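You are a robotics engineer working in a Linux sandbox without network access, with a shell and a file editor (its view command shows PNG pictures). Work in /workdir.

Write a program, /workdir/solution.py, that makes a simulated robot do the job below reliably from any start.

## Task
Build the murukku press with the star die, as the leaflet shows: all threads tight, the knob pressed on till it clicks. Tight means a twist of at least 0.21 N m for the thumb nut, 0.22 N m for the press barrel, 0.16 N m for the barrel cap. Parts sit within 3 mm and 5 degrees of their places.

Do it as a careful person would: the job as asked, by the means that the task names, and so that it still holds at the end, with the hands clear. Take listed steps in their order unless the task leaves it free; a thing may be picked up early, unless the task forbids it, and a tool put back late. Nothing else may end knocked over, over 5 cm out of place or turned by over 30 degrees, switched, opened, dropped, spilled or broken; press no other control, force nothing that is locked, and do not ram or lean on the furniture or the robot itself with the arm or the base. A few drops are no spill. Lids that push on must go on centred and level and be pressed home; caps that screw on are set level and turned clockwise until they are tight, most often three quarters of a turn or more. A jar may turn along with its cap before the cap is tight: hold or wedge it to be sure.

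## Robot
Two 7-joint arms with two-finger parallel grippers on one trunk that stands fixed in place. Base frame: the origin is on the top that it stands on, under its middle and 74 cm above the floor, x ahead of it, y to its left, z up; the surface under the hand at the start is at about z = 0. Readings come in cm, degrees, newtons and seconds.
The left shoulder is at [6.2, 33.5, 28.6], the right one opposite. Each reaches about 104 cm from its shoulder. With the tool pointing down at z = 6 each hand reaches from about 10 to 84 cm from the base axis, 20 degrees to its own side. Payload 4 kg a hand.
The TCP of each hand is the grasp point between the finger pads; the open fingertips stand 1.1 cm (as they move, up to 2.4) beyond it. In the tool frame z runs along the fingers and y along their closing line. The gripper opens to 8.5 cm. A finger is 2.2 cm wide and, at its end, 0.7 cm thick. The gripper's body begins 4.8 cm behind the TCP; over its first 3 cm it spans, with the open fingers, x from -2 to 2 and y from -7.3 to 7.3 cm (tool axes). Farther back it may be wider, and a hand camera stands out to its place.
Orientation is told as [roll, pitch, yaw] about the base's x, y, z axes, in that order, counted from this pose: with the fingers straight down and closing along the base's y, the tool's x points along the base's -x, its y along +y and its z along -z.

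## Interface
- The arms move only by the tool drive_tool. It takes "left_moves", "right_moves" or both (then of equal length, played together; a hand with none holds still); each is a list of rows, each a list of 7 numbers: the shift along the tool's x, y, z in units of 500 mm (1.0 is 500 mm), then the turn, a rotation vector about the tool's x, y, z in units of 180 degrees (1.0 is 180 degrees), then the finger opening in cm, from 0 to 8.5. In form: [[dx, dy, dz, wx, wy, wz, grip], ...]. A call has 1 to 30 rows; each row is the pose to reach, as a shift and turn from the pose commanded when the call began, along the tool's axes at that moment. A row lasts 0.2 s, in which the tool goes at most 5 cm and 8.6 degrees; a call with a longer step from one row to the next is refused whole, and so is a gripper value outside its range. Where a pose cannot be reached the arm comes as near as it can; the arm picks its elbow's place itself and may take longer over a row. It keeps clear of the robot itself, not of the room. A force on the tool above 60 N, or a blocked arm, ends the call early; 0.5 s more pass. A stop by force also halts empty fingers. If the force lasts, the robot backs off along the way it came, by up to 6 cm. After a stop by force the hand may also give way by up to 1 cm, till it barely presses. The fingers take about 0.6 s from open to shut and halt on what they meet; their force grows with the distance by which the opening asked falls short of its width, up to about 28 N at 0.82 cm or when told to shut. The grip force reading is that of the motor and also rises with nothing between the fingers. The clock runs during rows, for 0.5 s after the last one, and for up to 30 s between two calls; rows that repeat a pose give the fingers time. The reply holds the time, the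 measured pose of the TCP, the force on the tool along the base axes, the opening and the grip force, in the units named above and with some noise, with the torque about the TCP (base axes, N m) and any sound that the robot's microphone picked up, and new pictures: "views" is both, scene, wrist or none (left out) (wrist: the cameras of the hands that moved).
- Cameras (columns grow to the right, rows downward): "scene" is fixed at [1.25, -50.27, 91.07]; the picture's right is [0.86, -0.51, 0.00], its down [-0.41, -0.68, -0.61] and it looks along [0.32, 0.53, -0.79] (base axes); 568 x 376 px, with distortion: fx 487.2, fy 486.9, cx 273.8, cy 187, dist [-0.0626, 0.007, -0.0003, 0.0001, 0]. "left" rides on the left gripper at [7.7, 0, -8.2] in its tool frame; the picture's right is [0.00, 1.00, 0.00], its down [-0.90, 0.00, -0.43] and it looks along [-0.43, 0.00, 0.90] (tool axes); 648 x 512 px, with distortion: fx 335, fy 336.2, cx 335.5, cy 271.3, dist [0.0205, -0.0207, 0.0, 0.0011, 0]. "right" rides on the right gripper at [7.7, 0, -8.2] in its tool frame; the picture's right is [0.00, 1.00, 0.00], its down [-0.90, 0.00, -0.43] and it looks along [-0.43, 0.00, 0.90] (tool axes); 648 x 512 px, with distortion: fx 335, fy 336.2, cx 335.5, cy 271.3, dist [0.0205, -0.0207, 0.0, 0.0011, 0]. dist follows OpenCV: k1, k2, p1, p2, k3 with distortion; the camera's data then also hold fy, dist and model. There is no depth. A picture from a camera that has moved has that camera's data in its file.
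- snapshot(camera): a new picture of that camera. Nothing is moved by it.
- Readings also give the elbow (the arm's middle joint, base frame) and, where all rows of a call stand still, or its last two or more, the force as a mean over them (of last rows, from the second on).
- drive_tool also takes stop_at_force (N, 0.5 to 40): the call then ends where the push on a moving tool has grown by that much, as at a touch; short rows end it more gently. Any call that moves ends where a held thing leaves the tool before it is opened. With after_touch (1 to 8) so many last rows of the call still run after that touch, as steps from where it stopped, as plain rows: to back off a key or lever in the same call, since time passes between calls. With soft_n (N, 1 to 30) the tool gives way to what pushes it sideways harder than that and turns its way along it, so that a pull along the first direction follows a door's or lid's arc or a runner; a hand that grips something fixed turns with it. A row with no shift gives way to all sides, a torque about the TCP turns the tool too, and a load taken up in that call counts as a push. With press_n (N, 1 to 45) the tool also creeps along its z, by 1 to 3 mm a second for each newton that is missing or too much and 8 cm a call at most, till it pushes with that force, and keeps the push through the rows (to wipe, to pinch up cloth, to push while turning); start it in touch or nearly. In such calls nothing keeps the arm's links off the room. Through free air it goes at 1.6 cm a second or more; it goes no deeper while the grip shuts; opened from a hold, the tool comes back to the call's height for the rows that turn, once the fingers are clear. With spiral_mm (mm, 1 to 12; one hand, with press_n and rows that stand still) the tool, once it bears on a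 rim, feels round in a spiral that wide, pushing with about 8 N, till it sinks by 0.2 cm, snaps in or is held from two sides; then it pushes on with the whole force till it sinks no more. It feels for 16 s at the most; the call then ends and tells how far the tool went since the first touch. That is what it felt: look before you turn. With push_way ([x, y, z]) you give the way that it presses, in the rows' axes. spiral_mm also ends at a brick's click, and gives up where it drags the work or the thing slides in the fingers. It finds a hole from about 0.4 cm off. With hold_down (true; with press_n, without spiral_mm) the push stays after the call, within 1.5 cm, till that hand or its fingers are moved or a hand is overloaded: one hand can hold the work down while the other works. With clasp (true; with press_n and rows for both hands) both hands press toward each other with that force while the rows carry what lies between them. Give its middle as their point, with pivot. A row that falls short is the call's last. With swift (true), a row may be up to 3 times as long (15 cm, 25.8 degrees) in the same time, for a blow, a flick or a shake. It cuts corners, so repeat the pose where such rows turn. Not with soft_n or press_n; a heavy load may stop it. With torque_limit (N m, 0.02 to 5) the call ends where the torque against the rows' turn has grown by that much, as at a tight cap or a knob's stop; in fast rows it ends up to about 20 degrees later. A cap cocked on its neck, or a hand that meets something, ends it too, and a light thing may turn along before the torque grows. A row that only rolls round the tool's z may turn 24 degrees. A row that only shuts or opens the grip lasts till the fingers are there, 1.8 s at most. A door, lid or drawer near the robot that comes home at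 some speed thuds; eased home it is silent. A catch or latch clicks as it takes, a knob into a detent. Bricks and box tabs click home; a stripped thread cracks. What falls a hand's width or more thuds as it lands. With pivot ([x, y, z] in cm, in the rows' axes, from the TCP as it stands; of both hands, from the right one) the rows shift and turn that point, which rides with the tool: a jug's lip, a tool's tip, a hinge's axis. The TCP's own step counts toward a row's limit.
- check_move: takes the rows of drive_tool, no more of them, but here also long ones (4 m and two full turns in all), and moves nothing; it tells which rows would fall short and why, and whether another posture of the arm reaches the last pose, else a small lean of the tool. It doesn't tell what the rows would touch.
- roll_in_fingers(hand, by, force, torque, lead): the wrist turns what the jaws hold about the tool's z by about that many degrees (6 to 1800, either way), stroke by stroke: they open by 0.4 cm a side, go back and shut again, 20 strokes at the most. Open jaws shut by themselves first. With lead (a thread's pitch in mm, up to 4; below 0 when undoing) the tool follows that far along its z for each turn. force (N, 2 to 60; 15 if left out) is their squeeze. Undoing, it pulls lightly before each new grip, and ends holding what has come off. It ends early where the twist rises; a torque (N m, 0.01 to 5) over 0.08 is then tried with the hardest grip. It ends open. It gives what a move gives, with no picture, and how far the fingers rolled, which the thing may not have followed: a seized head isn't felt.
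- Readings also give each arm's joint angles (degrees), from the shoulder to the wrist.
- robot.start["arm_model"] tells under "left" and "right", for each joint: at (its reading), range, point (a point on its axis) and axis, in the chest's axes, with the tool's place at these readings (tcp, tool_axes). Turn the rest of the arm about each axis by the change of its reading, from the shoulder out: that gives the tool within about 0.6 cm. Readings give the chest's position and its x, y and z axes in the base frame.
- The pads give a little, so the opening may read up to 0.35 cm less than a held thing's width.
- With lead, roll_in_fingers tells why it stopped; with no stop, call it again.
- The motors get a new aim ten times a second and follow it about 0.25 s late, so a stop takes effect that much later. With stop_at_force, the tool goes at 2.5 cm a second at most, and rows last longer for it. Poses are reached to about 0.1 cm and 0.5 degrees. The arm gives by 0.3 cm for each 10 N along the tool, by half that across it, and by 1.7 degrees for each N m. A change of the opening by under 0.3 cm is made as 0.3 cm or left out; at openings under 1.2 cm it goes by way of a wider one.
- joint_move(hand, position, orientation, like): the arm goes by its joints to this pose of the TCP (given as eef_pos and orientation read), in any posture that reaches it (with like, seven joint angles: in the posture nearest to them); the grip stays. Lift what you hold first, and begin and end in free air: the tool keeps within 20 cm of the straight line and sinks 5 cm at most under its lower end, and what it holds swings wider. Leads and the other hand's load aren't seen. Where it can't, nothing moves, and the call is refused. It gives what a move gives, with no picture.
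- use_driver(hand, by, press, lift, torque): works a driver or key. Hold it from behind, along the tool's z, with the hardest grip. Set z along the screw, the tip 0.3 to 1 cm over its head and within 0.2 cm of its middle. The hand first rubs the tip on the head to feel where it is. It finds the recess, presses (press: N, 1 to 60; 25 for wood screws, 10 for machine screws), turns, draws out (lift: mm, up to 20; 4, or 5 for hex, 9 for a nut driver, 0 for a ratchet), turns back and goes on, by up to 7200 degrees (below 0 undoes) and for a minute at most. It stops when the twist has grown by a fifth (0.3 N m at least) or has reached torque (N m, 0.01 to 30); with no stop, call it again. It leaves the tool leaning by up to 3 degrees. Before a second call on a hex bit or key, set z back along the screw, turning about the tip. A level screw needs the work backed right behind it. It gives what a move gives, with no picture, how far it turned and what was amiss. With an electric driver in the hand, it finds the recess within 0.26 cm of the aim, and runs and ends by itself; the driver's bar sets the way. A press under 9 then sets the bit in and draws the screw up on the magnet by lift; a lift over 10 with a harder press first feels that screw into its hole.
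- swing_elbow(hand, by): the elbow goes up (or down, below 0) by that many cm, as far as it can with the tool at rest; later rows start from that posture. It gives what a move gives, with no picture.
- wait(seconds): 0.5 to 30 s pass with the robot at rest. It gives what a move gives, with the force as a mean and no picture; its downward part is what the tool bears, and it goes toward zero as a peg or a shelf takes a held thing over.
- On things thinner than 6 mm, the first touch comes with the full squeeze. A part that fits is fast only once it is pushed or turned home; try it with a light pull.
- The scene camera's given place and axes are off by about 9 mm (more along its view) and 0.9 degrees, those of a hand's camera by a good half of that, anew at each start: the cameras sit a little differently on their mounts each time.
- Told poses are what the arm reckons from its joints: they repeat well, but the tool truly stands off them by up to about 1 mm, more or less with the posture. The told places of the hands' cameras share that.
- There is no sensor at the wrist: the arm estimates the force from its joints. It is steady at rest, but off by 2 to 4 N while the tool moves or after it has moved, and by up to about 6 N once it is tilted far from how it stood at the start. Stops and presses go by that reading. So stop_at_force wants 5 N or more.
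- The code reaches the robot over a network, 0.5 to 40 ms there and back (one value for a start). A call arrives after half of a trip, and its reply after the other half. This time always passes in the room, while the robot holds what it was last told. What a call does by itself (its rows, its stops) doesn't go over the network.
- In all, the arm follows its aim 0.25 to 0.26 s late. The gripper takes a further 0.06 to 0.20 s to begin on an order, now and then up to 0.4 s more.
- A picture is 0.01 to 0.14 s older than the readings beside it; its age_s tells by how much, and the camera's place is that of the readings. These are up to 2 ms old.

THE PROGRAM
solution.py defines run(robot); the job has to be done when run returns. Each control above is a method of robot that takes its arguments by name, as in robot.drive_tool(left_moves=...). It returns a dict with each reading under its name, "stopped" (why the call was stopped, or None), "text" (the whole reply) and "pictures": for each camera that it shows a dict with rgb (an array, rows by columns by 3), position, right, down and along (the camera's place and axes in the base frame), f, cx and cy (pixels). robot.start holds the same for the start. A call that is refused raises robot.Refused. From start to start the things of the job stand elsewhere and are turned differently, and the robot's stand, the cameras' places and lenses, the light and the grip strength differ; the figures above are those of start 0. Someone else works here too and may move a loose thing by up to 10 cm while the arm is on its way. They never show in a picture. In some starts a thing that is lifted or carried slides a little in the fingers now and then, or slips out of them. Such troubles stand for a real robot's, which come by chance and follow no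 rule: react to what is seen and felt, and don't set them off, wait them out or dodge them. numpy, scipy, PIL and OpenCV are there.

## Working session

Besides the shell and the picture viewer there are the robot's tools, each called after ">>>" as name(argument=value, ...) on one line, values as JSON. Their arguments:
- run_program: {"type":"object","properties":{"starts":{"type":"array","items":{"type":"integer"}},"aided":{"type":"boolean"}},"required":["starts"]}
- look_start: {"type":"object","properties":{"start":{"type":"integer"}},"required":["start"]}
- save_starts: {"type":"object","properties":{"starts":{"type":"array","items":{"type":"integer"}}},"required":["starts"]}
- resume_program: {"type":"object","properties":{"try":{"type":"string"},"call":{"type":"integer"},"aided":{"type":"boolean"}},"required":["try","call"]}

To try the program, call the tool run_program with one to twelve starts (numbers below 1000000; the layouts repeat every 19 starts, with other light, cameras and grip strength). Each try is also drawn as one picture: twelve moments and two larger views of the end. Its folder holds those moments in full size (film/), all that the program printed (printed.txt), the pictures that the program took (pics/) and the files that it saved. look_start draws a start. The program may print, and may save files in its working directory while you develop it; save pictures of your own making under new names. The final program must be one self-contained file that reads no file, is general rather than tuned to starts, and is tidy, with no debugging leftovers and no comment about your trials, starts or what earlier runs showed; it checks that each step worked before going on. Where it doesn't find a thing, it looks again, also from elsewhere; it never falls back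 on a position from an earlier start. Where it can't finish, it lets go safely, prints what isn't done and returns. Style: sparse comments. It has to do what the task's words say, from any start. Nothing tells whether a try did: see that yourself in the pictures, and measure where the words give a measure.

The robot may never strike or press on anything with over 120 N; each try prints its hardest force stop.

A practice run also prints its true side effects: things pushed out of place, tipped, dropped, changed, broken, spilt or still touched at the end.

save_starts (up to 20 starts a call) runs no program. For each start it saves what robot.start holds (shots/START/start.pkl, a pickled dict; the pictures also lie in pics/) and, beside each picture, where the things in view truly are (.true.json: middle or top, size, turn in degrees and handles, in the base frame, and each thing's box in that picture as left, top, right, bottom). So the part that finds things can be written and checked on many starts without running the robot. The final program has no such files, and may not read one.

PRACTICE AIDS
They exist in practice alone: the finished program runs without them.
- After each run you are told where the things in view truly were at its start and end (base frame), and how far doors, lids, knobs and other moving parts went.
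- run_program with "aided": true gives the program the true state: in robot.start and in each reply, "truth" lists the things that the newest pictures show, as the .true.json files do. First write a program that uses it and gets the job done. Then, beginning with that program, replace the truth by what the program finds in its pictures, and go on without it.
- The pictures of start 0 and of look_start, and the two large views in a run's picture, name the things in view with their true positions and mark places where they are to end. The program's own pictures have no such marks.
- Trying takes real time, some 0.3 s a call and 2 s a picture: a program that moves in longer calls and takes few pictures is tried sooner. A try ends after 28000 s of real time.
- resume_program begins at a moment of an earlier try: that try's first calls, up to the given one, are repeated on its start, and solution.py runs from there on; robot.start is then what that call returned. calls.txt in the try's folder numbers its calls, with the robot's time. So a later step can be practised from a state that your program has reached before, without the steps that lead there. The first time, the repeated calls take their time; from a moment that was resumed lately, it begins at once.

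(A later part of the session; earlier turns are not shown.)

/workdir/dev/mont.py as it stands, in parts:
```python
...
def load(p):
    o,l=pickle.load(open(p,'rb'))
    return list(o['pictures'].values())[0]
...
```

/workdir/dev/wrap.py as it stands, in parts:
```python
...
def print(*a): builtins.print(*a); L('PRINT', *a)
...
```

View /workdir/runs/043_start122/film.png

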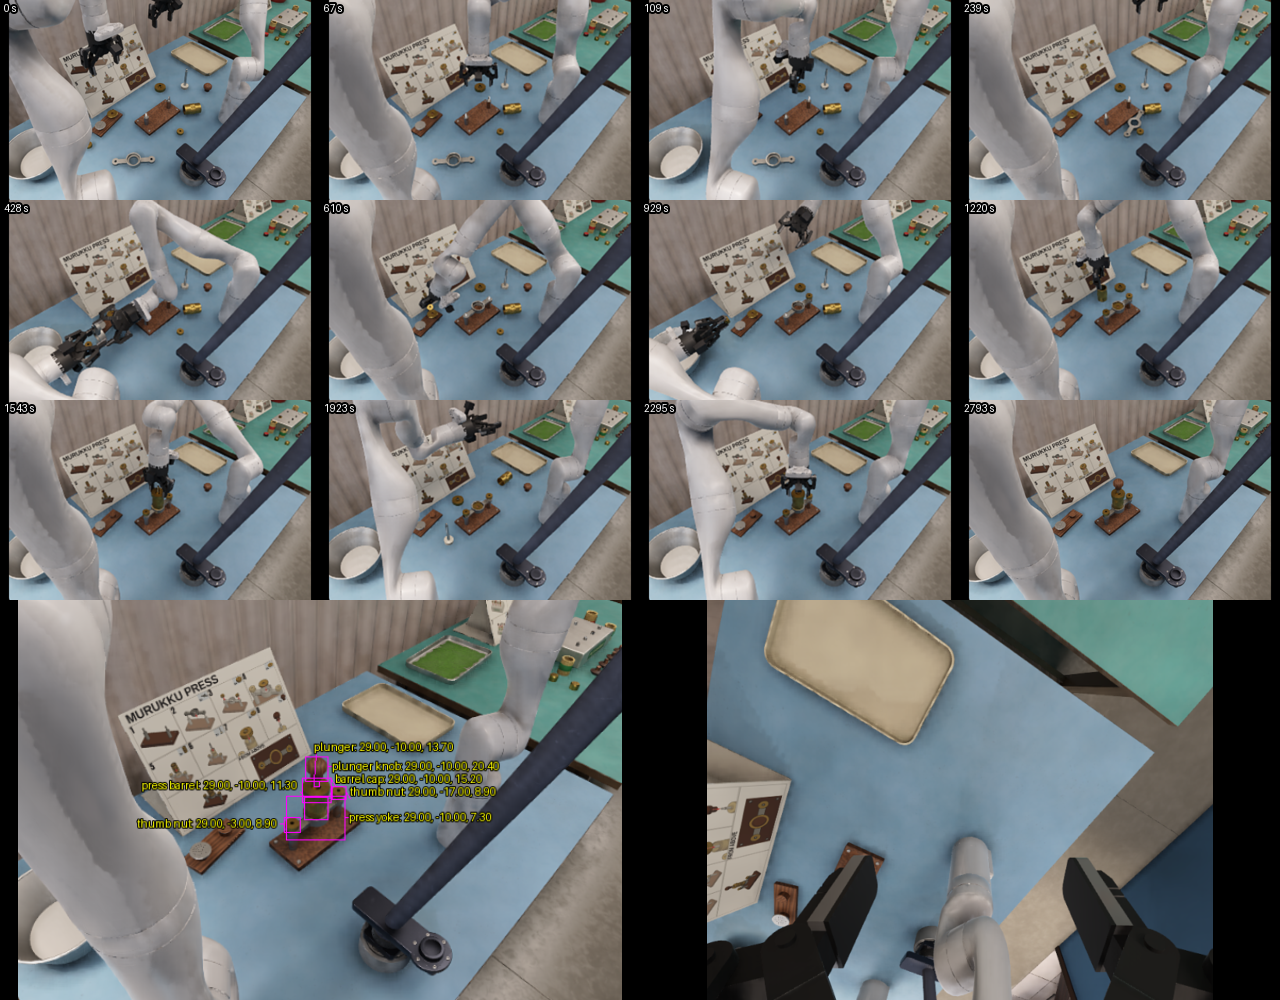

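```bash
cd /workdir; export OMP_NUM_THREADS=1 OPENBLAS_NUM_THREADS=1; cat > dev/moved.py <<'E'
"""python3 dev/moved.py RUN..: when bystander things moved, by the logged truth"""
import glob,pickle,sys,numpy as np
for f in sorted(sum([glob.glob(f'/workdir/runs/{int(r):03d}_start*') for r in sys.argv[1:]],[])):
    last={}
    for v in sorted(glob.glob(f+'/v*.pkl')):
        for t in pickle.load(open(v,'rb'))['truth'] or []:
            n=t['name']
            if any(k in n for k in('basin','tray','leaflet','rest','noodle')):
                c=np.array(t['centre'])
                if n in last and np.linalg.norm(c-last[n][0])>.35: print(f[-12:],n,last[n][1],'->',v[-7:-4],last[n][0],c,t['yaw'],t['tilt'])
                last[n]=c,v[-7:-4]
E
python3 dev/moved.py 43 42 33 28 24 21; grep -n -E "blocked|force on|over 60|overload" runs/043_*/log.txt | cut -c1-260
```

```text
/021_start57 noodle die 031 -> 032 [53.9 17.8  2.9] [53.3 18.   2.9] -96.0 0
/021_start57 die rest 031 -> 032 [53.9 13.8  1.3] [52.8 14.   1.3] -97.0 0
042_start117 press leaflet 070 -> 071 [ 68.5 -16.8  13.3] [ 69.9 -14.5  13.3] -100.0 0
042_start122 press leaflet 065 -> 066 [59.4 -8.2 13.3] [ 59.1 -11.3  13.3] -88.0 0
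042_start122 dough basin 065 -> 077 [45.  40.   4.1] [44.1 41.1  4.1] -91.0 0
042_start122 press leaflet 123 -> 124 [ 59.1 -11.3  13.3] [ 61.4 -11.2  13.3] -92.0 0
042_start122 die rest 123 -> 124 [42.4  8.9  1.3] [41.8  9.   1.3] -81.0 0
043_start116 press leaflet 079 -> 080 [69.1 23.2 13.3] [71.3 23.1 13.3] -87.0 0
043_start121 press leaflet 060 -> 061 [ 59.9 -20.9  13.3] [ 61.7 -21.1  13.3] -90.0 0
043_start122 dough basin 112 -> 140 [45.  40.   4.1] [44.9 38.9  6.1] -91.0 17
043_start126 die rest 091 -> 092 [53.1  6.9  1.3] [53.9  8.6  1.3] -104.0 0
043_start126 noodle die 091 -> 092 [54.2 10.7  2.9] [54.7 11.9  2.9] -106.0 0
043_start129 press leaflet 115 -> 120 [ 35.4 -35.   13.3] [ 35.1 -37.   13.3] 177.0 0
043_start130 press leaflet 080 -> 083 [54.1 11.7 13.3] [57.6 12.7 13.3] -86.0 0
runs/043_start116/log.txt:113:  t354.2 r1280 l drive {'stop_at_force': 7} [39.11 20.    8.48] [  0.1   0.1 119.8] F [-3.6  1.7  2.2] g 5.76 [ 22  27   0 121   0  32  40] stopped in row 30 (left hand): the force on the tool changed by as much as was asked; the 
runs/043_start116/log.txt:185:  t450.4 r1447 l drive {'stop_at_force': 7} [39.14 19.96 10.5 ] [  -0.2   -0.7 -164.9] F [-2.6  1.9  0. ] g 4.75 [ 21  24   0 119   0  37 -36] stopped in row 8 (left hand): the force on the tool changed by as much as was asked; th
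runs/043_start116/log.txt:287:  t743.7 r2285 l drive {'stop_at_force': 7} [39.17 20.02 13.48] [   0.1   -0.3 -149.9] F [-1.4 -0.7 -3.6] g 4.72 [ 19  21  -2 118   1  42 -52] stopped in row 11 (left hand): the force on the tool changed by as much as was asked; t
runs/043_start116/log.txt:319:  t884.8 r2470 l drive {'stop_at_force': 7} [39.2  19.98 18.31] [-0.2  0.2 75.1] F [-2.7 -0.5  0.8] g 1.15 [ 20  16  -1 114   0  51  84] stopped in row 30 (left hand): the force on the tool changed by as much as was asked; the com
runs/043_start116/log.txt:343:  t926.9 r2536 l drive {'stop_at_force': 7} [39.05 19.98 16.32] [   0.4   -0.3 -179.9] F [-2.8 -0.2 -1.3] g 5.62 [ 21  17   0 116  -1  47 -21] stopped in row 30 (left hand): the force on the tool changed by as much as was asked; t
runs/043_start116/log.txt:422:  t1221.1 r2928 r drive {'stop_at_force': 7} [39.06 19.87 13.39] [ -0.3   0.  -60. ] F [-1.8  2.7  0.7] g 4.72 [57 51 -2 58  2 71 61] stopped in row 12 (right hand): the force on the tool changed by as much as was asked; the comma
runs/043_start116/log.txt:555:  t1626.7 r3417 r drive {'stop_at_force': 7} [38.93 19.95 18.41] [  -0.2    0.1 -120.3] F [-0.7  1.1  4.3] g 1.15 [58 49  0 54 -1 77  2] stopped in row 30 (right hand): the force on the tool changed by as much as was asked; the co
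runs/043_start116/log.txt:695:  t1927.3 r3826 r drive {'stop_at_force': 7} [39.   19.92 16.94] [ -0.6  -0.5 -90.3] F [-2.2  2.3 -0.5] g 5.69 [57 50 -2 54  2 77 31] stopped in row 30 (right hand): the force on the tool changed by as much as was asked; the comma
runs/043_start116/log.txt:788:  t2196.9 r4211 l drive {'stop_at_force': 6} [39.04 19.92 24.96] [ -0.1   0.2 179.7] F [-0.8  1.  -0.3] g 0.0 [ 21  10  -1 106   0  63 -22] stopped in row 11 (left hand): the force on the tool changed by as much as was asked; the 
runs/043_start118/log.txt:84:  t253.8 r934 l drive  [27.02  8.9   7.59] [-97.2  45.5  -5. ] F [0.8 2.8 2.8] g 7.06 [-10  90   8 131 -74  94 -95] stopped in row 3 (left hand): the arm was blocked (hand on something outside); the commanded pose is now the measur
runs/043_start118/log.txt:85:  t254.8 r936 l drive {'stop_at_force': 10} [27.42  8.75  7.56] [-97.1  45.5  -4.2] F [-1.2  3.3  1.9] g 7.06 [-10  90   8 131 -75  94 -95] stopped in row 3 (left hand): the arm was blocked (hand on something outside); the commande
runs/043_start118/log.txt:88:  t256.6 r938 l drive  [27.41  9.65  7.56] [-97.1  45.5  -4.2] F [1.2 2.2 3.2] g 8.14 [-11  89   9 130 -74  94 -95] stopped in row 3 (left hand): the arm was blocked; the commanded pose is now the measured one {'hardest press of ba
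runs/043_start118/log.txt:101:  t285.4 r992 r drive {'stop_at_force': 7} [27.79 17.56  2.36] [-2.5 23.3 98.9] F [0.6 1.2 0.8] g 5.69 [  73   64    0   56   12   80 -158] stopped in row 11 (right hand): the force on the tool changed by as much as was asked; the
runs/043_start118/log.txt:197:  t552.7 r1859 r drive {'stop_at_force': 7} [ 26.56 -61.85   4.69] [ -41.1  -10.1 -130.9] F [ 0.1  0.8 -1.8] g 2.05 [-46  56  -1  84  11  81  84] stopped in row 11 (right hand): the force on the tool changed by as much as was aske
runs/043_start118/log.txt:223:  t600.6 r1927 r drive {'stop_at_force': 7} [ 39.07 -10.02   8.53] [ 0.1  0.  60.1] F [ 0.8  2.7 -0.5] g 5.76 [  35   31    1  113   -1   37 -153] stopped in row 30 (right hand): the force on the tool changed by as much as was ask
runs/043_start118/log.txt:467:  t1487.0 r2972 l drive {'stop_at_force': 7} [38.96 -9.74 10.57] [   1.8   -5.6 -104.7] F [ 0.6 -0.5  0.6] g 4.68 [  49   40   -2   89   -3   47 -124] stopped in row 8 (left hand): the force on the tool changed by as much as was a
runs/043_start118/log.txt:527:  t1584.4 r3083 l drive {'stop_at_force': 7} [52.11 -7.16  8.07] [ -0.6  11.3 160.2] F [ 1.1 -0.5 -0.7] g 4.72 [ 45  47   3  81   4  43 -26] stopped in row 4 (left hand): the force on the tool changed by as much as was asked; the 
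runs/043_start118/log.txt:549:  t1616.2 r3119 l drive {'stop_at_force': 7} [ 38.93 -10.01  13.36] [ -0.1  -0.2 150.1] F [-0.1 -0.5  0.2] g 4.79 [ 52  41  -1  80   1  59 -23] stopped in row 11 (left hand): the force on the tool changed by as much as was asked; 
runs/043_start118/log.txt:638:  t1887.3 r3502 r drive {'stop_at_force': 7} [ 39.05 -10.07  18.34] [   0.     0.1 -104.9] F [-2.1  1.5  0.5] g 1.19 [ 34  21  -1 106   0  54  40] stopped in row 30 (right hand): the force on the tool changed by as much as was ask
runs/043_start118/log.txt:794:  t2272.0 r4030 l drive {'stop_at_force': 7} [ 51.94 -10.03   2.2 ] [  -0.8    1.4 -160.7] F [ 0.9  0.1 -0.5] g 5.69 [ 44  60   0  62   2  58 -64] stopped in row 11 (left hand): the force on the tool changed by as much as was aske
runs/043_start118/log.txt:812:  t2302.4 r4064 l drive {'stop_at_force': 7} [25.01 -0.99 10.98] [  -0.3    0.4 -120.1] F [1.5 0.  1.3] g 1.15 [  62   27    1  113    0   40 -120] stopped in row 11 (left hand): the force on the tool changed by as much as was ask
runs/043_start118/log.txt:868:  t2539.6 r4414 r drive {'stop_at_force': 7} [ 46.23 -27.91   4.98] [  -0.2   -5.4 -154.8] F [0.1 1.5 0.9] g 4.72 [  9  38   1 108   1  39  16] stopped in row 16 (right hand): the force on the tool changed by as much as was asked;
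runs/043_start118/log.txt:890:  t2568.7 r4450 r drive {'stop_at_force': 7} [ 38.99 -10.    13.35] [  -0.4   -0.1 -149.8] F [-0.7  1.3 -1.7] g 4.79 [ 33  26  -2 110   1  45  -5] stopped in row 10 (right hand): the force on the tool changed by as much as was ask
runs/043_start118/log.txt:922:  t2708.6 r4628 r drive {'stop_at_force': 7} [ 38.98 -10.02  18.27] [ -0.2   0.1 135.2] F [-2.4  1.1  1.2] g 1.19 [ 36  21   1 106   0  53 -79] stopped in row 30 (right hand): the force on the tool changed by as much as was asked;
runs/043_start118/log.txt:947:  t2752.8 r4691 r drive {'stop_at_force': 7} [ 39.02 -10.03  16.88] [  -0.3   -0.3 -119.7] F [-0.2  0.6  0.1] g 5.65 [ 33  22  -2 107   1  52  25] stopped in row 29 (right hand): the force on the tool changed by as much as was ask
runs/043_start118/log.txt:984:  t2896.5 r4936 r drive {'stop_at_force': 6} [39.01 -9.92 24.94] [   0.1    0.  -179.5] F [-1.2  1.3  0.9] g 0.0 [ 35  16   0  98   0  65 -34] stopped in row 11 (right hand): the force on the tool changed by as much as was asked; 
runs/043_start119/log.txt:194:  t485.9 r1327 r drive {'stop_at_force': 6} [39.04 -9.94  9.98] [  0.1   0.1 150.5] F [-0.3  1.2  1.5] g 0.0 [ 35  29   0 112   0  39 -64] stopped in row 17 (right hand): the force on the tool changed by as much as was asked; the 
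runs/043_start119/log.txt:286:  t632.4 r1553 l drive {'stop_at_force': 7} [ 24.75 -10.1    6.56] [  0.9  -3.6 160.1] F [ 0.5  1.2 -1.3] g 4.45 [ 63  40  -3  98  -2  44 -43] stopped in row 8 (left hand): the force on the tool changed by as much as was asked; th
runs/043_start119/log.txt:314:  t709.4 r1739 l drive {'stop_at_force': 7} [ 39.01 -10.01  13.36] [ -0.2   0.1 150.7] F [ 0.2  0.9 -2. ] g 4.77 [ 53  40   0  81   0  59 -23] stopped in row 12 (left hand): the force on the tool changed by as much as was asked; t
runs/043_start119/log.txt:560:  t1369.2 r2708 l drive {'stop_at_force': 7} [38.94 -9.97 16.99] [   0.3   -0.4 -164.4] F [-0.9  1.8 -0.9] g 5.7 [ 52  38   0  78  -1  64 -67] stopped in row 30 (left hand): the force on the tool changed by as much as was asked; t
runs/043_start119/log.txt:656:  t1656.7 r3116 l drive {'stop_at_force': 6} [39.   -9.97 24.93] [   0.1    0.  -179.6] F [-1.1 -0.5  1.3] g 0.0 [ 52  34   0  70   0  76 -53] stopped in row 11 (left hand): the force on the tool changed by as much as was asked; t
runs/043_start121/log.txt:54:  t178.5 r331 l drive {'stop_at_force': 7} [38.96 -9.97  8.48] [ -0.3  -0.3 120.4] F [0.1 1.2 2.4] g 5.72 [52 44  0 83  1 53  7] stopped in row 30 (left hand): the force on the tool changed by as much as was asked; the commanded po
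runs/043_start121/log.txt:186:  t467.1 r978 l drive {'stop_at_force': 6} [ 38.99 -10.02  10.98] [-0.1 -0.1 90.4] F [0.9 1.1 0.4] g 0.0 [51 42 -2 82  2 56 36] stopped in row 13 (left hand): the force on the tool changed by as much as was asked; the commanded po
runs/043_start121/log.txt:235:  t626.5 r1483 l drive {'stop_at_force': 6} [38.97 -9.97 10.84] [-0.1 -0.1 30. ] F [0.  0.2 1. ] g 0.0 [50 42 -4 82  3 55 95] stopped in row 13 (left hand): the force on the tool changed by as much as was asked; the commanded pose
runs/043_start121/log.txt:416:  t1096.9 r2278 r drive {'stop_at_force': 7} [ 38.97 -10.06  13.43] [   0.    -0.1 -134.6] F [ 0.2 -0.4 -1.6] g 4.72 [ 34  25  -1 110   0  45  10] stopped in row 10 (right hand): the force on the tool changed by as much as was ask
runs/043_start121/log.txt:448:  t1237.5 r2457 r drive {'stop_at_force': 7} [39.09 -9.95 18.79] [-0.1  0.9 60.5] F [ 0.3 -1.7  1.2] g 1.16 [  35   21    0  104    1   56 -155] stopped in row 30 (right hand): the force on the tool changed by as much as was asked
runs/043_start121/log.txt:505:  t1367.2 r2645 r drive {'stop_at_force': 7} [25.   -0.91  2.18] [  -0.3    0.3 -105.1] F [-0.7 -1.9 -3.4] g 5.67 [ 58  37  -1 121   1  22  15] stopped in row 11 (right hand): the force on the tool changed by as much as was asked;
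runs/043_start121/log.txt:578:  t1642.2 r3019 l drive {'stop_at_force': 7} [38.96 -9.93 13.61] [   0.4   -0.1 -164.9] F [ 0.9 -0.9 -1.2] g 4.75 [ 52  40  -1  81   0  58 -68] stopped in row 12 (left hand): the force on the tool changed by as much as was asked; 
runs/043_start121/log.txt:744:  t2112.3 r3688 l drive {'stop_at_force': 7} [38.98 -9.92 17.2 ] [  0.1  -0.5 150.5] F [-0.4  0.  -1. ] g 5.67 [ 52  38   0  77   0  65 -22] stopped in row 30 (left hand): the force on the tool changed by as much as was asked; the
runs/043_start121/log.txt:776:  t2247.9 r3898 l drive {'stop_at_force': 7} [38.95 -9.97 22.56] [ 0.3 -0.1 59.9] F [1.4 1.2 1.8] g 4.16 [53 35  0 72  0 73 68] stopped in row 18 (left hand): the force on the tool changed by as much as was asked; the commanded po
runs/043_start122/log.txt:104:  t314.3 r1071 l drive {'stop_at_force': 7} [27.35 10.47  2.24] [  -0.2   -6.9 -143.5] F [-1.8  0.6  2.5] g 5.73 [ 40  34   0 131 -22  18 -55] stopped in row 11 (left hand): the force on the tool changed by as much as was asked; t
runs/043_start122/log.txt:125:  t371.1 r1344 l drive {'stop_at_force': 7} [28.    8.02  2.18] [   0.1    0.  -173.5] F [-0.1  0.6  1.5] g 5.8 [ 49  35   1 128  -2  17 -53] stopped in row 11 (left hand): the force on the tool changed by as much as was asked; th
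runs/043_start122/log.txt:169:  t457.2 r1523 r drive {'stop_at_force': 7} [28.97 -9.96  9.33] [ -0.2   0.1 119.6] F [-1.2 -0.9 -0.3] g 5.75 [  46   23    2  126   -1   30 -104] stopped in row 23 (right hand): the force on the tool changed by as much as was ask
runs/043_start122/log.txt:174:  t468.3 r1536 r drive {'stop_at_force': 7} [28.92 -9.93  9.32] [ -0.2   0.1 119.6] F [-1.6 -0.4  0.1] g 5.75 [  47   23    2  126   -1   30 -104] stopped in row 30 (right hand): the force on the tool changed by as much as was ask
runs/043_start122/log.txt:329:  t817.6 r2164 r drive {'stop_at_force': 7} [ 28.96 -17.    10.8 ] [   0.1    0.5 -150.4] F [-1.5 -0.4 -1.2] g 2.92 [ 34  16  -1 133   1  30  -6] stopped in row 13 (right hand): the force on the tool changed by as much as was aske
runs/043_start122/log.txt:458:  t1079.3 r2497 r drive {'stop_at_force': 8} [ 27.59 -12.23  11.4 ] [ -0.1  -0.1 120.2] F [-1.6 -0.2 -1.7] g 0.0 [  45   18    2  129   -1   33 -102] stopped in row 26 (right hand): the force on the tool changed by as much as was 
runs/043_start122/log.txt:466:  t1095.0 r2510 r drive {'stop_at_force': 6} [28.84 -9.92  9.98] [ -0.1   0.  120. ] F [-0.9 -1.9  0.3] g 0.0 [  47   22    2  126   -2   32 -103] stopped in row 17 (right hand): the force on the tool changed by as much as was ask
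runs/043_start122/log.txt:550:  t1244.3 r2697 r drive {'stop_at_force': 7} [ 28.88 -10.01  13.35] [   0.2   -0.2 -135. ] F [-0.7  0.2 -3.1] g 4.81 [ 44  18  -2 123   1  39  -1] stopped in row 11 (right hand): the force on the tool changed by as much as was ask
runs/043_start122/log.txt:681:  t1704.9 r3382 l drive {'stop_at_force': 7} [ 42.95 -10.04   2.5 ] [   0.1   -0.1 -130.5] F [ 0.6 -0.4 -2. ] g 5.59 [ 50  52   1  80  -2  48 -98] stopped in row 11 (left hand): the force on the tool changed by as much as was aske
runs/043_start122/log.txt:699:  t1735.3 r3415 l drive {'stop_at_force': 7} [27.96  8.02 11.  ] [  -0.1    0.  -160.2] F [0.  1.4 2. ] g 1.2 [ 47  22  -2 124   1  35 -69] stopped in row 11 (left hand): the force on the tool changed by as much as was asked; the 
runs/043_start122/log.txt:792:  t2065.1 r3864 l drive {'stop_at_force': 7} [28.97 -9.92 13.29] [  0.1  -0.1 120.1] F [ 1.2 -1.2 -1.3] g 4.71 [60 34 -2 93  1 53 -3] stopped in row 11 (left hand): the force on the tool changed by as much as was asked; the comman
runs/043_start122/log.txt:824:  t2205.3 r4060 l drive {'stop_at_force': 7} [28.9  -9.93 18.33] [ 0.  -0.1 -0.2] F [-0.3  0.7  1.8] g 1.2 [ 61  30  -1  89   1  60 118] stopped in row 30 (left hand): the force on the tool changed by as much as was asked; the com
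runs/043_start122/log.txt:848:  t2244.4 r4112 l drive {'stop_at_force': 7} [28.95 -9.93 17.  ] [  0.2  -0.6 134.7] F [-0.1 -0.5 -0.1] g 5.59 [ 61  32  -1  90   0  59 -17] stopped in row 29 (left hand): the force on the tool changed by as much as was asked; the
runs/043_start122/log.txt:1041:  t2768.3 r4839 l drive {'stop_at_force': 7} [28.97 -9.9  22.56] [ 0.3 -0.5 60.3] F [0.2 1.2 2.5] g 4.12 [60 28 -3 84  2 68 56] stopped in row 18 (left hand): the force on the tool changed by as much as was asked; the commanded p
< truncated lines 69-72 >
...[-0.4  0.1 -0.4] g 1.2 [ 34  21  -1 106   0  54  56] stopped in row 30 (right hand): the force on the tool changed by as much as was asked; t
runs/043_start125/log.txt:518:  t1304.6 r2501 l drive {'stop_at_force': 7} [ 39.06 -10.12  20.96] [  -0.8   -0.8 -179.7] F [ 0.8 -0.2 -1.6] g 5.6 [ 52  37   0  72   0  72 -53] stopped in row 12 (left hand): the force on the tool changed by as much as was asked
runs/043_start125/log.txt:596:  t1623.9 r2961 r drive {'stop_at_force': 7} [ 38.93 -10.05  13.35] [  -0.5   -0.6 -135.3] F [ 0.5  0.2 -2.1] g 4.72 [ 34  26   0 109  -1  46  11] stopped in row 11 (right hand): the force on the tool changed by as much as was ask
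runs/043_start125/log.txt:667:  t1890.0 r3348 r drive {'stop_at_force': 7} [39.03 -9.94 16.93] [   0.1   -0.3 -134.9] F [-0.6 -0.6 -2.5] g 5.6 [ 34  22  -1 107   1  52  10] stopped in row 30 (right hand): the force on the tool changed by as much as was asked; 
runs/043_start126/log.txt:101:  t317.1 r1086 r drive {'stop_at_force': 7} [38.75 -9.7   8.74] [ -0.2   0.3 123.3] F [-1.4 -0.4  2.4] g 5.68 [ 36  30   1 113   0  36 -92] stopped in row 30 (right hand): the force on the tool changed by as much as was asked; the
runs/043_start126/log.txt:338:  t1197.2 r2563 r drive {'stop_at_force': 20} [ 39.11 -17.02  11.45] [  0.4  -0.4 -30.3] F [-0.9  1.4 -1.6] g 2.99 [ -8  32 -47 117  34  45  90] stopped in row 3 (right hand): the force on the tool changed by as much as was asked;
runs/043_start126/log.txt:380:  t1576.8 r2936 r drive {'stop_at_force': 7} [ 39.01 -16.96  11.32] [  0.1  -0.2 -83.2] F [-2.7  1.  -0.8] g 2.96 [ 24  24  -2 118   2  38  69] stopped in row 13 (right hand): the force on the tool changed by as much as was asked;
runs/043_start126/log.txt:531:  t1903.4 r3401 l joint  [ 36.95 -13.6   11.44] [-6.7 -0.3 38.7] F [-8.3 -1.7  8.1] g 4.67 [ 47  41 -17  86  16  48  72] stopped (left hand): the arm was blocked; the commanded pose is now the measured one {'stops so far': 1}
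runs/043_start126/log.txt:532:PRINT barrel: stopped (left hand): the arm was blocked; the commanded pose is now the measured one
runs/043_start126/log.txt:640:  t2122.2 r3691 l drive {'stop_at_force': 7} [39.03 -9.89 13.37] [  0.2  -0.1 135.1] F [0.2 0.2 1.2] g 4.76 [52 40  0 81  0 59 -7] stopped in row 10 (left hand): the force on the tool changed by as much as was asked; the commanded
runs/043_start126/log.txt:710:  t2346.8 r3961 r drive {'stop_at_force': 7} [38.97 -9.91 18.37] [  -0.2   -0.3 -165.4] F [-0.6 -2.   1. ] g 1.21 [ 34  21  -1 105   0  54 -20] stopped in row 30 (right hand): the force on the tool changed by as much as was asked;
runs/043_start126/log.txt:1048:  t3957.7 r6469 r drive {'stop_at_force': 7} [ 38.88 -10.04  16.8 ] [  0.2   0.2 -90.5] F [-0.9  2.5 -2.5] g 5.56 [ 34  22  -2 107   1  50  54] stopped in row 26 (right hand): the force on the tool changed by as much as was asked
runs/043_start126/log.txt:1054:  t3985.7 r6533 r drive {'stop_at_force': 7} [38.81 -9.93 17.07] [ -0.1   0.1 -90.3] F [-1.5 -2.1 -2.2] g 5.56 [ 32  22  -4 107   2  51  53] stopped in row 24 (right hand): the force on the tool changed by as much as was asked; t
runs/043_start126/log.txt:1060:  t4013.4 r6589 r drive {'stop_at_force': 7} [38.79 -9.86 17.17] [ -0.8   0.2 -90.5] F [-0.6 -0.8 -2.7] g 5.56 [ 30  22  -6 106   2  52  52] stopped in row 23 (right hand): the force on the tool changed by as much as was asked; t
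runs/043_start126/log.txt:1089:  t4105.8 r6713 r drive {'stop_at_force': 7} [ 39.03 -10.07  17.68] [ -0.5   1.  -75. ] F [-0.7  0.5 -4. ] g 5.59 [ 32  22  -2 106   0  53  71] stopped in row 27 (right hand): the force on the tool changed by as much as was asked
runs/043_start126/log.txt:1095:  t4133.7 r6776 r drive {'stop_at_force': 7} [ 38.96 -10.21  18.05] [ -0.5  -1.  -77.5] F [-0.6  1.7 -0.2] g 5.59 [ 32  22  -4 105   2  54  65] stopped in row 24 (right hand): the force on the tool changed by as much as was asked
runs/043_start126/log.txt:1101:  t4157.7 r6832 r drive {'stop_at_force': 7} [ 39.03 -10.01  17.63] [ -0.4  -1.3 -77.3] F [-1.2  2.  -2.9] g 5.59 [ 32  22  -5 105   4  54  64] stopped in row 27 (right hand): the force on the tool changed by as much as was asked
runs/043_start126/log.txt:1133:  t4229.3 r6959 r drive {'stop_at_force': 7} [ 38.95 -10.03  17.53] [  0.1   0.  -90. ] F [-2.5  2.1 -0.5] g 5.59 [ 34  21  -1 106   1  52  54] stopped in row 26 (right hand): the force on the tool changed by as much as was asked
runs/043_start126/log.txt:1139:  t4257.8 r7023 r drive {'stop_at_force': 7} [38.98 -9.99 17.52] [  0.3  -2.1 -89.2] F [-1.2  0.8 -3.4] g 5.59 [ 34  22  -4 105   4  54  52] stopped in row 27 (right hand): the force on the tool changed by as much as was asked; t
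runs/043_start126/log.txt:1145:  t4286.2 r7091 r drive {'stop_at_force': 7} [38.9  -9.95 17.52] [  0.3  -2.9 -90.3] F [-0.3  3.9 -3.3] g 5.59 [ 33  22  -5 105   6  54  49] stopped in row 26 (right hand): the force on the tool changed by as much as was asked; t
runs/043_start127/log.txt:446:  t1465.7 r2539 l drive {'stop_at_force': 7} [39.09 -9.99  8.57] [ 0.3 -0.1 59.9] F [-1.2  0.9  2. ] g 5.76 [51 44 -2 83  2 53 66] stopped in row 30 (left hand): the force on the tool changed by as much as was asked; the commanded
runs/043_start127/log.txt:516:  t1555.2 r2653 l drive {'stop_at_force': 7} [38.96 -9.87 10.47] [  0.    0.  119.9] F [-2.3 -0.7  2.4] g 4.77 [51 43 -2 83  1 55  7] stopped in row 8 (left hand): the force on the tool changed by as much as was asked; the command
runs/043_start127/log.txt:629:  t1927.3 r3126 l drive {'stop_at_force': 7} [38.94 -9.94 13.17] [  -0.4   -0.3 -160.8] F [-2.1 -0.3  0.7] g 4.8 [ 53  41   2  80  -1  59 -70] stopped in row 12 (left hand): the force on the tool changed by as much as was asked; t
runs/043_start127/log.txt:703:  t2209.3 r3602 r joint  [41.51 -3.06 10.57] [ 13.6   7.5 154. ] F [ 42.5  -9.2 -22.3] g 0.0 [ 49  41   3  88  10  62 -80] stopped (right hand): the arm was blocked (hand on something outside); the commanded pose is now the measur
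runs/043_start127/log.txt:704:PRINT plunger: stopped (right hand): the arm was blocked (hand on something outside); the commanded pose is now the measured one
runs/043_start127/log.txt:824:  t2495.3 r3934 l drive {'stop_at_force': 7} [ 39.09 -10.06  20.1 ] [  0.1  -0.1 165.1] F [-2.6 -0.4 -0.2] g 5.61 [ 53  36   1  75  -1  69 -37] stopped in row 15 (left hand): the force on the tool changed by as much as was asked; 
runs/043_start127/log.txt:858:  t2601.7 r4135 l drive {'stop_at_force': 7} [39.03 -9.98 18.42] [  0.   -1.  149.9] F [-2.3  0.4  1.8] g 5.67 [ 52  38  -1  76   0  68 -22] stopped in row 21 (left hand): the force on the tool changed by as much as was asked; the
runs/043_start127/log.txt:901:  t2756.4 r4409 r drive {'stop_at_force': 6} [38.98 -9.98 24.94] [  0.    0.  -60.1] F [ 0.1 -1.1  1.6] g 0.0 [35 16  0 99  0 65 85] stopped in row 11 (right hand): the force on the tool changed by as much as was asked; the comman
runs/043_start128/log.txt:288:  t715.5 r2020 l drive {'stop_at_force': 7} [ 39.14 -17.02  11.55] [  0.1   0.2 179.8] F [-0.8  1.6 -1.5] g 2.96 [ 56  49   0  67   0  64 -56] stopped in row 13 (left hand): the force on the tool changed by as much as was asked; t
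runs/043_start128/log.txt:312:  t744.6 r2057 l drive {'stop_at_force': 7} [38.98 -9.95 10.49] [  -0.2   -0.4 -135. ] F [0.6 1.5 0.8] g 4.72 [ 53  43   1  82  -2  55 -96] stopped in row 8 (left hand): the force on the tool changed by as much as was asked; the c
runs/043_start128/log.txt:361:  t832.0 r2167 r drive {'stop_at_force': 7} [ 51.66 -10.49   7.69] [   0.3   13.7 -139.7] F [0.9 1.5 1.9] g 4.8 [ 21  36  -5 107  -2  24  18] stopped in row 8 (right hand): the force on the tool changed by as much as was asked; th
runs/043_start128/log.txt:383:  t860.7 r2209 r drive {'stop_at_force': 7} [39.01 -9.96 13.35] [   0.2    0.  -134.7] F [ 0.1  1.8 -0.4] g 4.72 [ 35  25   0 110   0  45  10] stopped in row 10 (right hand): the force on the tool changed by as much as was asked; 
runs/043_start128/log.txt:415:  t1000.8 r2395 r drive {'stop_at_force': 7} [39.02 -9.89 18.3 ] [ -0.1  -0.2 150.3] F [-0.5 -0.6  1.5] g 1.2 [ 34  21   0 106   0  54 -64] stopped in row 30 (right hand): the force on the tool changed by as much as was asked; the
runs/043_start128/log.txt:493:  t1173.0 r2673 l drive {'stop_at_force': 7} [ 38.94 -10.09  16.97] [   0.3   -0.6 -179.5] F [ 0.2  0.9 -2.6] g 5.68 [ 52  38  -1  78   0  64 -53] stopped in row 30 (left hand): the force on the tool changed by as much as was aske
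runs/043_start128/log.txt:638:  t1586.8 r3234 r drive {'stop_at_force': 6} [38.98 -9.82 24.93] [ -0.3   0.  150.3] F [0.3 1.9 2.3] g 0.0 [ 35  16   0  99   0  65 -65] stopped in row 11 (right hand): the force on the tool changed by as much as was asked; the co
runs/043_start129/log.txt:153:  t419.8 r1662 l drive {'stop_at_force': 7} [34.89 -4.03  8.51] [  0.    0.  164.9] F [ 0.   1.4 -0.2] g 5.75 [ 52  37   0  99   0  44 -37] stopped in row 30 (left hand): the force on the tool changed by as much as was asked; the 
runs/043_start129/log.txt:204:  t526.8 r1877 l drive {'stop_at_force': 7} [39.88 22.9   2.62] [ 1.  -1.2 40.3] F [0.5 0.9 1.1] g 5.81 [ 20  35   3 124   0  21 122] stopped in row 11 (left hand): the force on the tool changed by as much as was asked; the comman
runs/043_start129/log.txt:323:  t763.9 r2308 r drive {'stop_at_force': 7} [34.99 -3.93  8.49] [  0.1   0.  150.1] F [-0.1  0.3 -0.4] g 5.75 [ 46  32   1 111  -1  38 -74] stopped in row 30 (right hand): the force on the tool changed by as much as was asked; the
runs/043_start129/log.txt:633:  t2100.5 r3764 r drive {'stop_at_force': 7} [ 33.96 -15.99   2.21] [ -0.1   0.4 150.1] F [ 1.  -0.7  0.8] g 4.76 [ 32  34   1 129   0  16 -61] stopped in row 11 (right hand): the force on the tool changed by as much as was asked;
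runs/043_start129/log.txt:657:  t2136.9 r3802 r drive {'stop_at_force': 7} [35.   -3.97  8.47] [   0.1   -0.1 -149.9] F [ 1.3 -1.5  0.8] g 5.75 [ 44  32  -1 111   1  37 -16] stopped in row 30 (right hand): the force on the tool changed by as much as was asked;
runs/043_start129/log.txt:727:  t2218.4 r3896 r drive {'stop_at_force': 7} [35.02 -3.96 10.51] [  -0.1   -0.2 -135.2] F [ 0.7 -0.1  2.5] g 4.73 [ 44  29  -1 110   1  41  -1] stopped in row 8 (right hand): the force on the tool changed by as much as was asked; 
runs/043_start129/log.txt:875:  t2640.9 r4508 l drive {'stop_at_force': 7} [34.1  10.8   6.83] [  0.3  -6.3 130.1] F [-2.4  1.   0.1] g 4.69 [ 39  32   0 116   2  38  10] stopped in row 5 (left hand): the force on the tool changed by as much as was asked; the 
runs/043_start129/log.txt:897:  t2673.4 r4548 l drive {'stop_at_force': 7} [34.81 -4.03 13.33] [   0.1   -0.1 -179.8] F [-0.8  1.6 -4.3] g 4.79 [ 51  32  -1  97   0  51 -52] stopped in row 11 (left hand): the force on the tool changed by as much as was asked; 
runs/043_start129/log.txt:934:  t2821.1 r4734 r drive {'stop_at_force': 7} [34.95 -3.97 18.28] [  -0.1    0.  -135.1] F [-0.6 -1.3  1. ] g 1.19 [ 46  22   1 104  -1  54   1] stopped in row 30 (right hand): the force on the tool changed by as much as was asked;
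runs/043_start129/log.txt:963:  t2868.9 r4792 l drive {'stop_at_force': 7} [ 33.48 -15.75   2.26] [  0.2 -20.6 -20.7] F [ 2.4  1.1 -2. ] g 5.64 [ 70  47   2  99  36  24 100] stopped in row 11 (left hand): the force on the tool changed by as much as was asked; 
runs/043_start129/log.txt:985:  t2911.8 r4852 l drive {'stop_at_force': 7} [34.84 -4.04 16.87] [ -0.2  -0.7 135.3] F [-0.1  0.5 -3.8] g 5.64 [52 30  0 93  0 58 -7] stopped in row 30 (left hand): the force on the tool changed by as much as was asked; the comman
runs/043_start129/log.txt:1102:  t3319.7 r5435 r drive {'stop_at_force': 6} [34.94 -3.88 24.98] [ -0.1   0.  150.1] F [ 1.   0.4 -0.1] g 0.0 [ 45  17   0  97   0  66 -75] stopped in row 10 (right hand): the force on the tool changed by as much as was asked; th
runs/043_start130/log.txt:54:  t166.6 r345 r drive {'stop_at_force': 7} [24.02  9.87  8.53] [ -0.4   0.  -74.9] F [0.7 0.2 1.6] g 5.75 [ 66  37  -1 100   0  44  38] stopped in row 30 (right hand): the force on the tool changed by as much as was asked; the comm
runs/043_start130/log.txt:214:  t450.4 r941 r drive {'stop_at_force': 7} [37.06 11.16  6.69] [  0.   -0.7 -54.9] F [ 1.  -0.8  1.4] g 4.72 [56 46  1 84  0 50 70] stopped in row 8 (right hand): the force on the tool changed by as much as was asked; the commande
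runs/043_start130/log.txt:244:  t493.4 r1032 r drive {'stop_at_force': 7} [36.94  7.99  7.28] [  0.7  -0.3 -69.7] F [ 1.1 -0.8 -1. ] g 4.72 [53 42  0 91  1 46 56] stopped in row 4 (right hand): the force on the tool changed by as much as was asked; the command
runs/043_start130/log.txt:266:  t523.5 r1081 r drive {'stop_at_force': 7} [24.07  9.91 13.36] [ -0.1  -0.1 -89.7] F [ 1.  -1.7 -3.2] g 4.8 [66 32 -2 97  1 51 22] stopped in row 11 (right hand): the force on the tool changed by as much as was asked; the command
runs/043_start130/log.txt:352:  t795.2 r1552 l drive {'stop_at_force': 7} [23.96  9.99 18.3 ] [  0.1   0.  150.2] F [0.2 1.1 0.6] g 1.2 [ 51   8  -1 124   0  48 -22] stopped in row 30 (left hand): the force on the tool changed by as much as was asked; the comm
runs/043_start130/log.txt:468:  t1083.3 r2138 r drive {'stop_at_force': 7} [24.01  9.94 16.83] [  -0.3   -0.3 -104.8] F [ 2.  -1.  -1.7] g 5.67 [65 30 -2 94  1 57  7] stopped in row 29 (right hand): the force on the tool changed by as much as was asked; the co
runs/043_start130/log.txt:587:  t1469.0 r2732 l drive {'stop_at_force': 6} [23.99 10.01 24.89] [  0.1   0.2 135.4] F [0.8 0.1 2.2] g 0.0 [ 43   2  -9 116   0  62  -7] stopped in row 11 (left hand): the force on the tool changed by as much as was asked; the com
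runs/043_start131/log.txt:134:  t405.8 r1634 r drive {'stop_at_force': 7} [24.07  4.97  8.51] [ -0.1  -0.3 -60.1] F [ 1.  -0.9 -0.2] g 5.75 [ 64  33  -1 109   1  39  54] stopped in row 30 (right hand): the force on the tool changed by as much as was asked; the
runs/043_start131/log.txt:372:  t955.9 r2423 l drive {'stop_at_force': 7} [24.01 11.97 10.82] [ -0.2   0.4 135.1] F [-3.4 -0.6  0.3] g 2.96 [ 48  16  -2 134   2  30  -6] stopped in row 13 (left hand): the force on the tool changed by as much as was asked; the 
runs/043_start131/log.txt:467:  t1548.8 r3033 r drive {'stop_at_force': 7} [24.06  5.   10.48] [ -0.5  -0.1 -75. ] F [ 1.6 -1.4 -0.6] g 4.72 [ 63  30  -2 108   1  42  40] stopped in row 8 (right hand): the force on the tool changed by as much as was asked; the
runs/043_start131/log.txt:520:  t1643.4 r3145 l drive {'stop_at_force': 7} [36.96  5.14  4.39] [  0.    0.9 119.9] F [-1.6  1.1  0.1] g 4.81 [ 41  37  -1 112   1  30  18] stopped in row 18 (left hand): the force on the tool changed by as much as was asked; the
```

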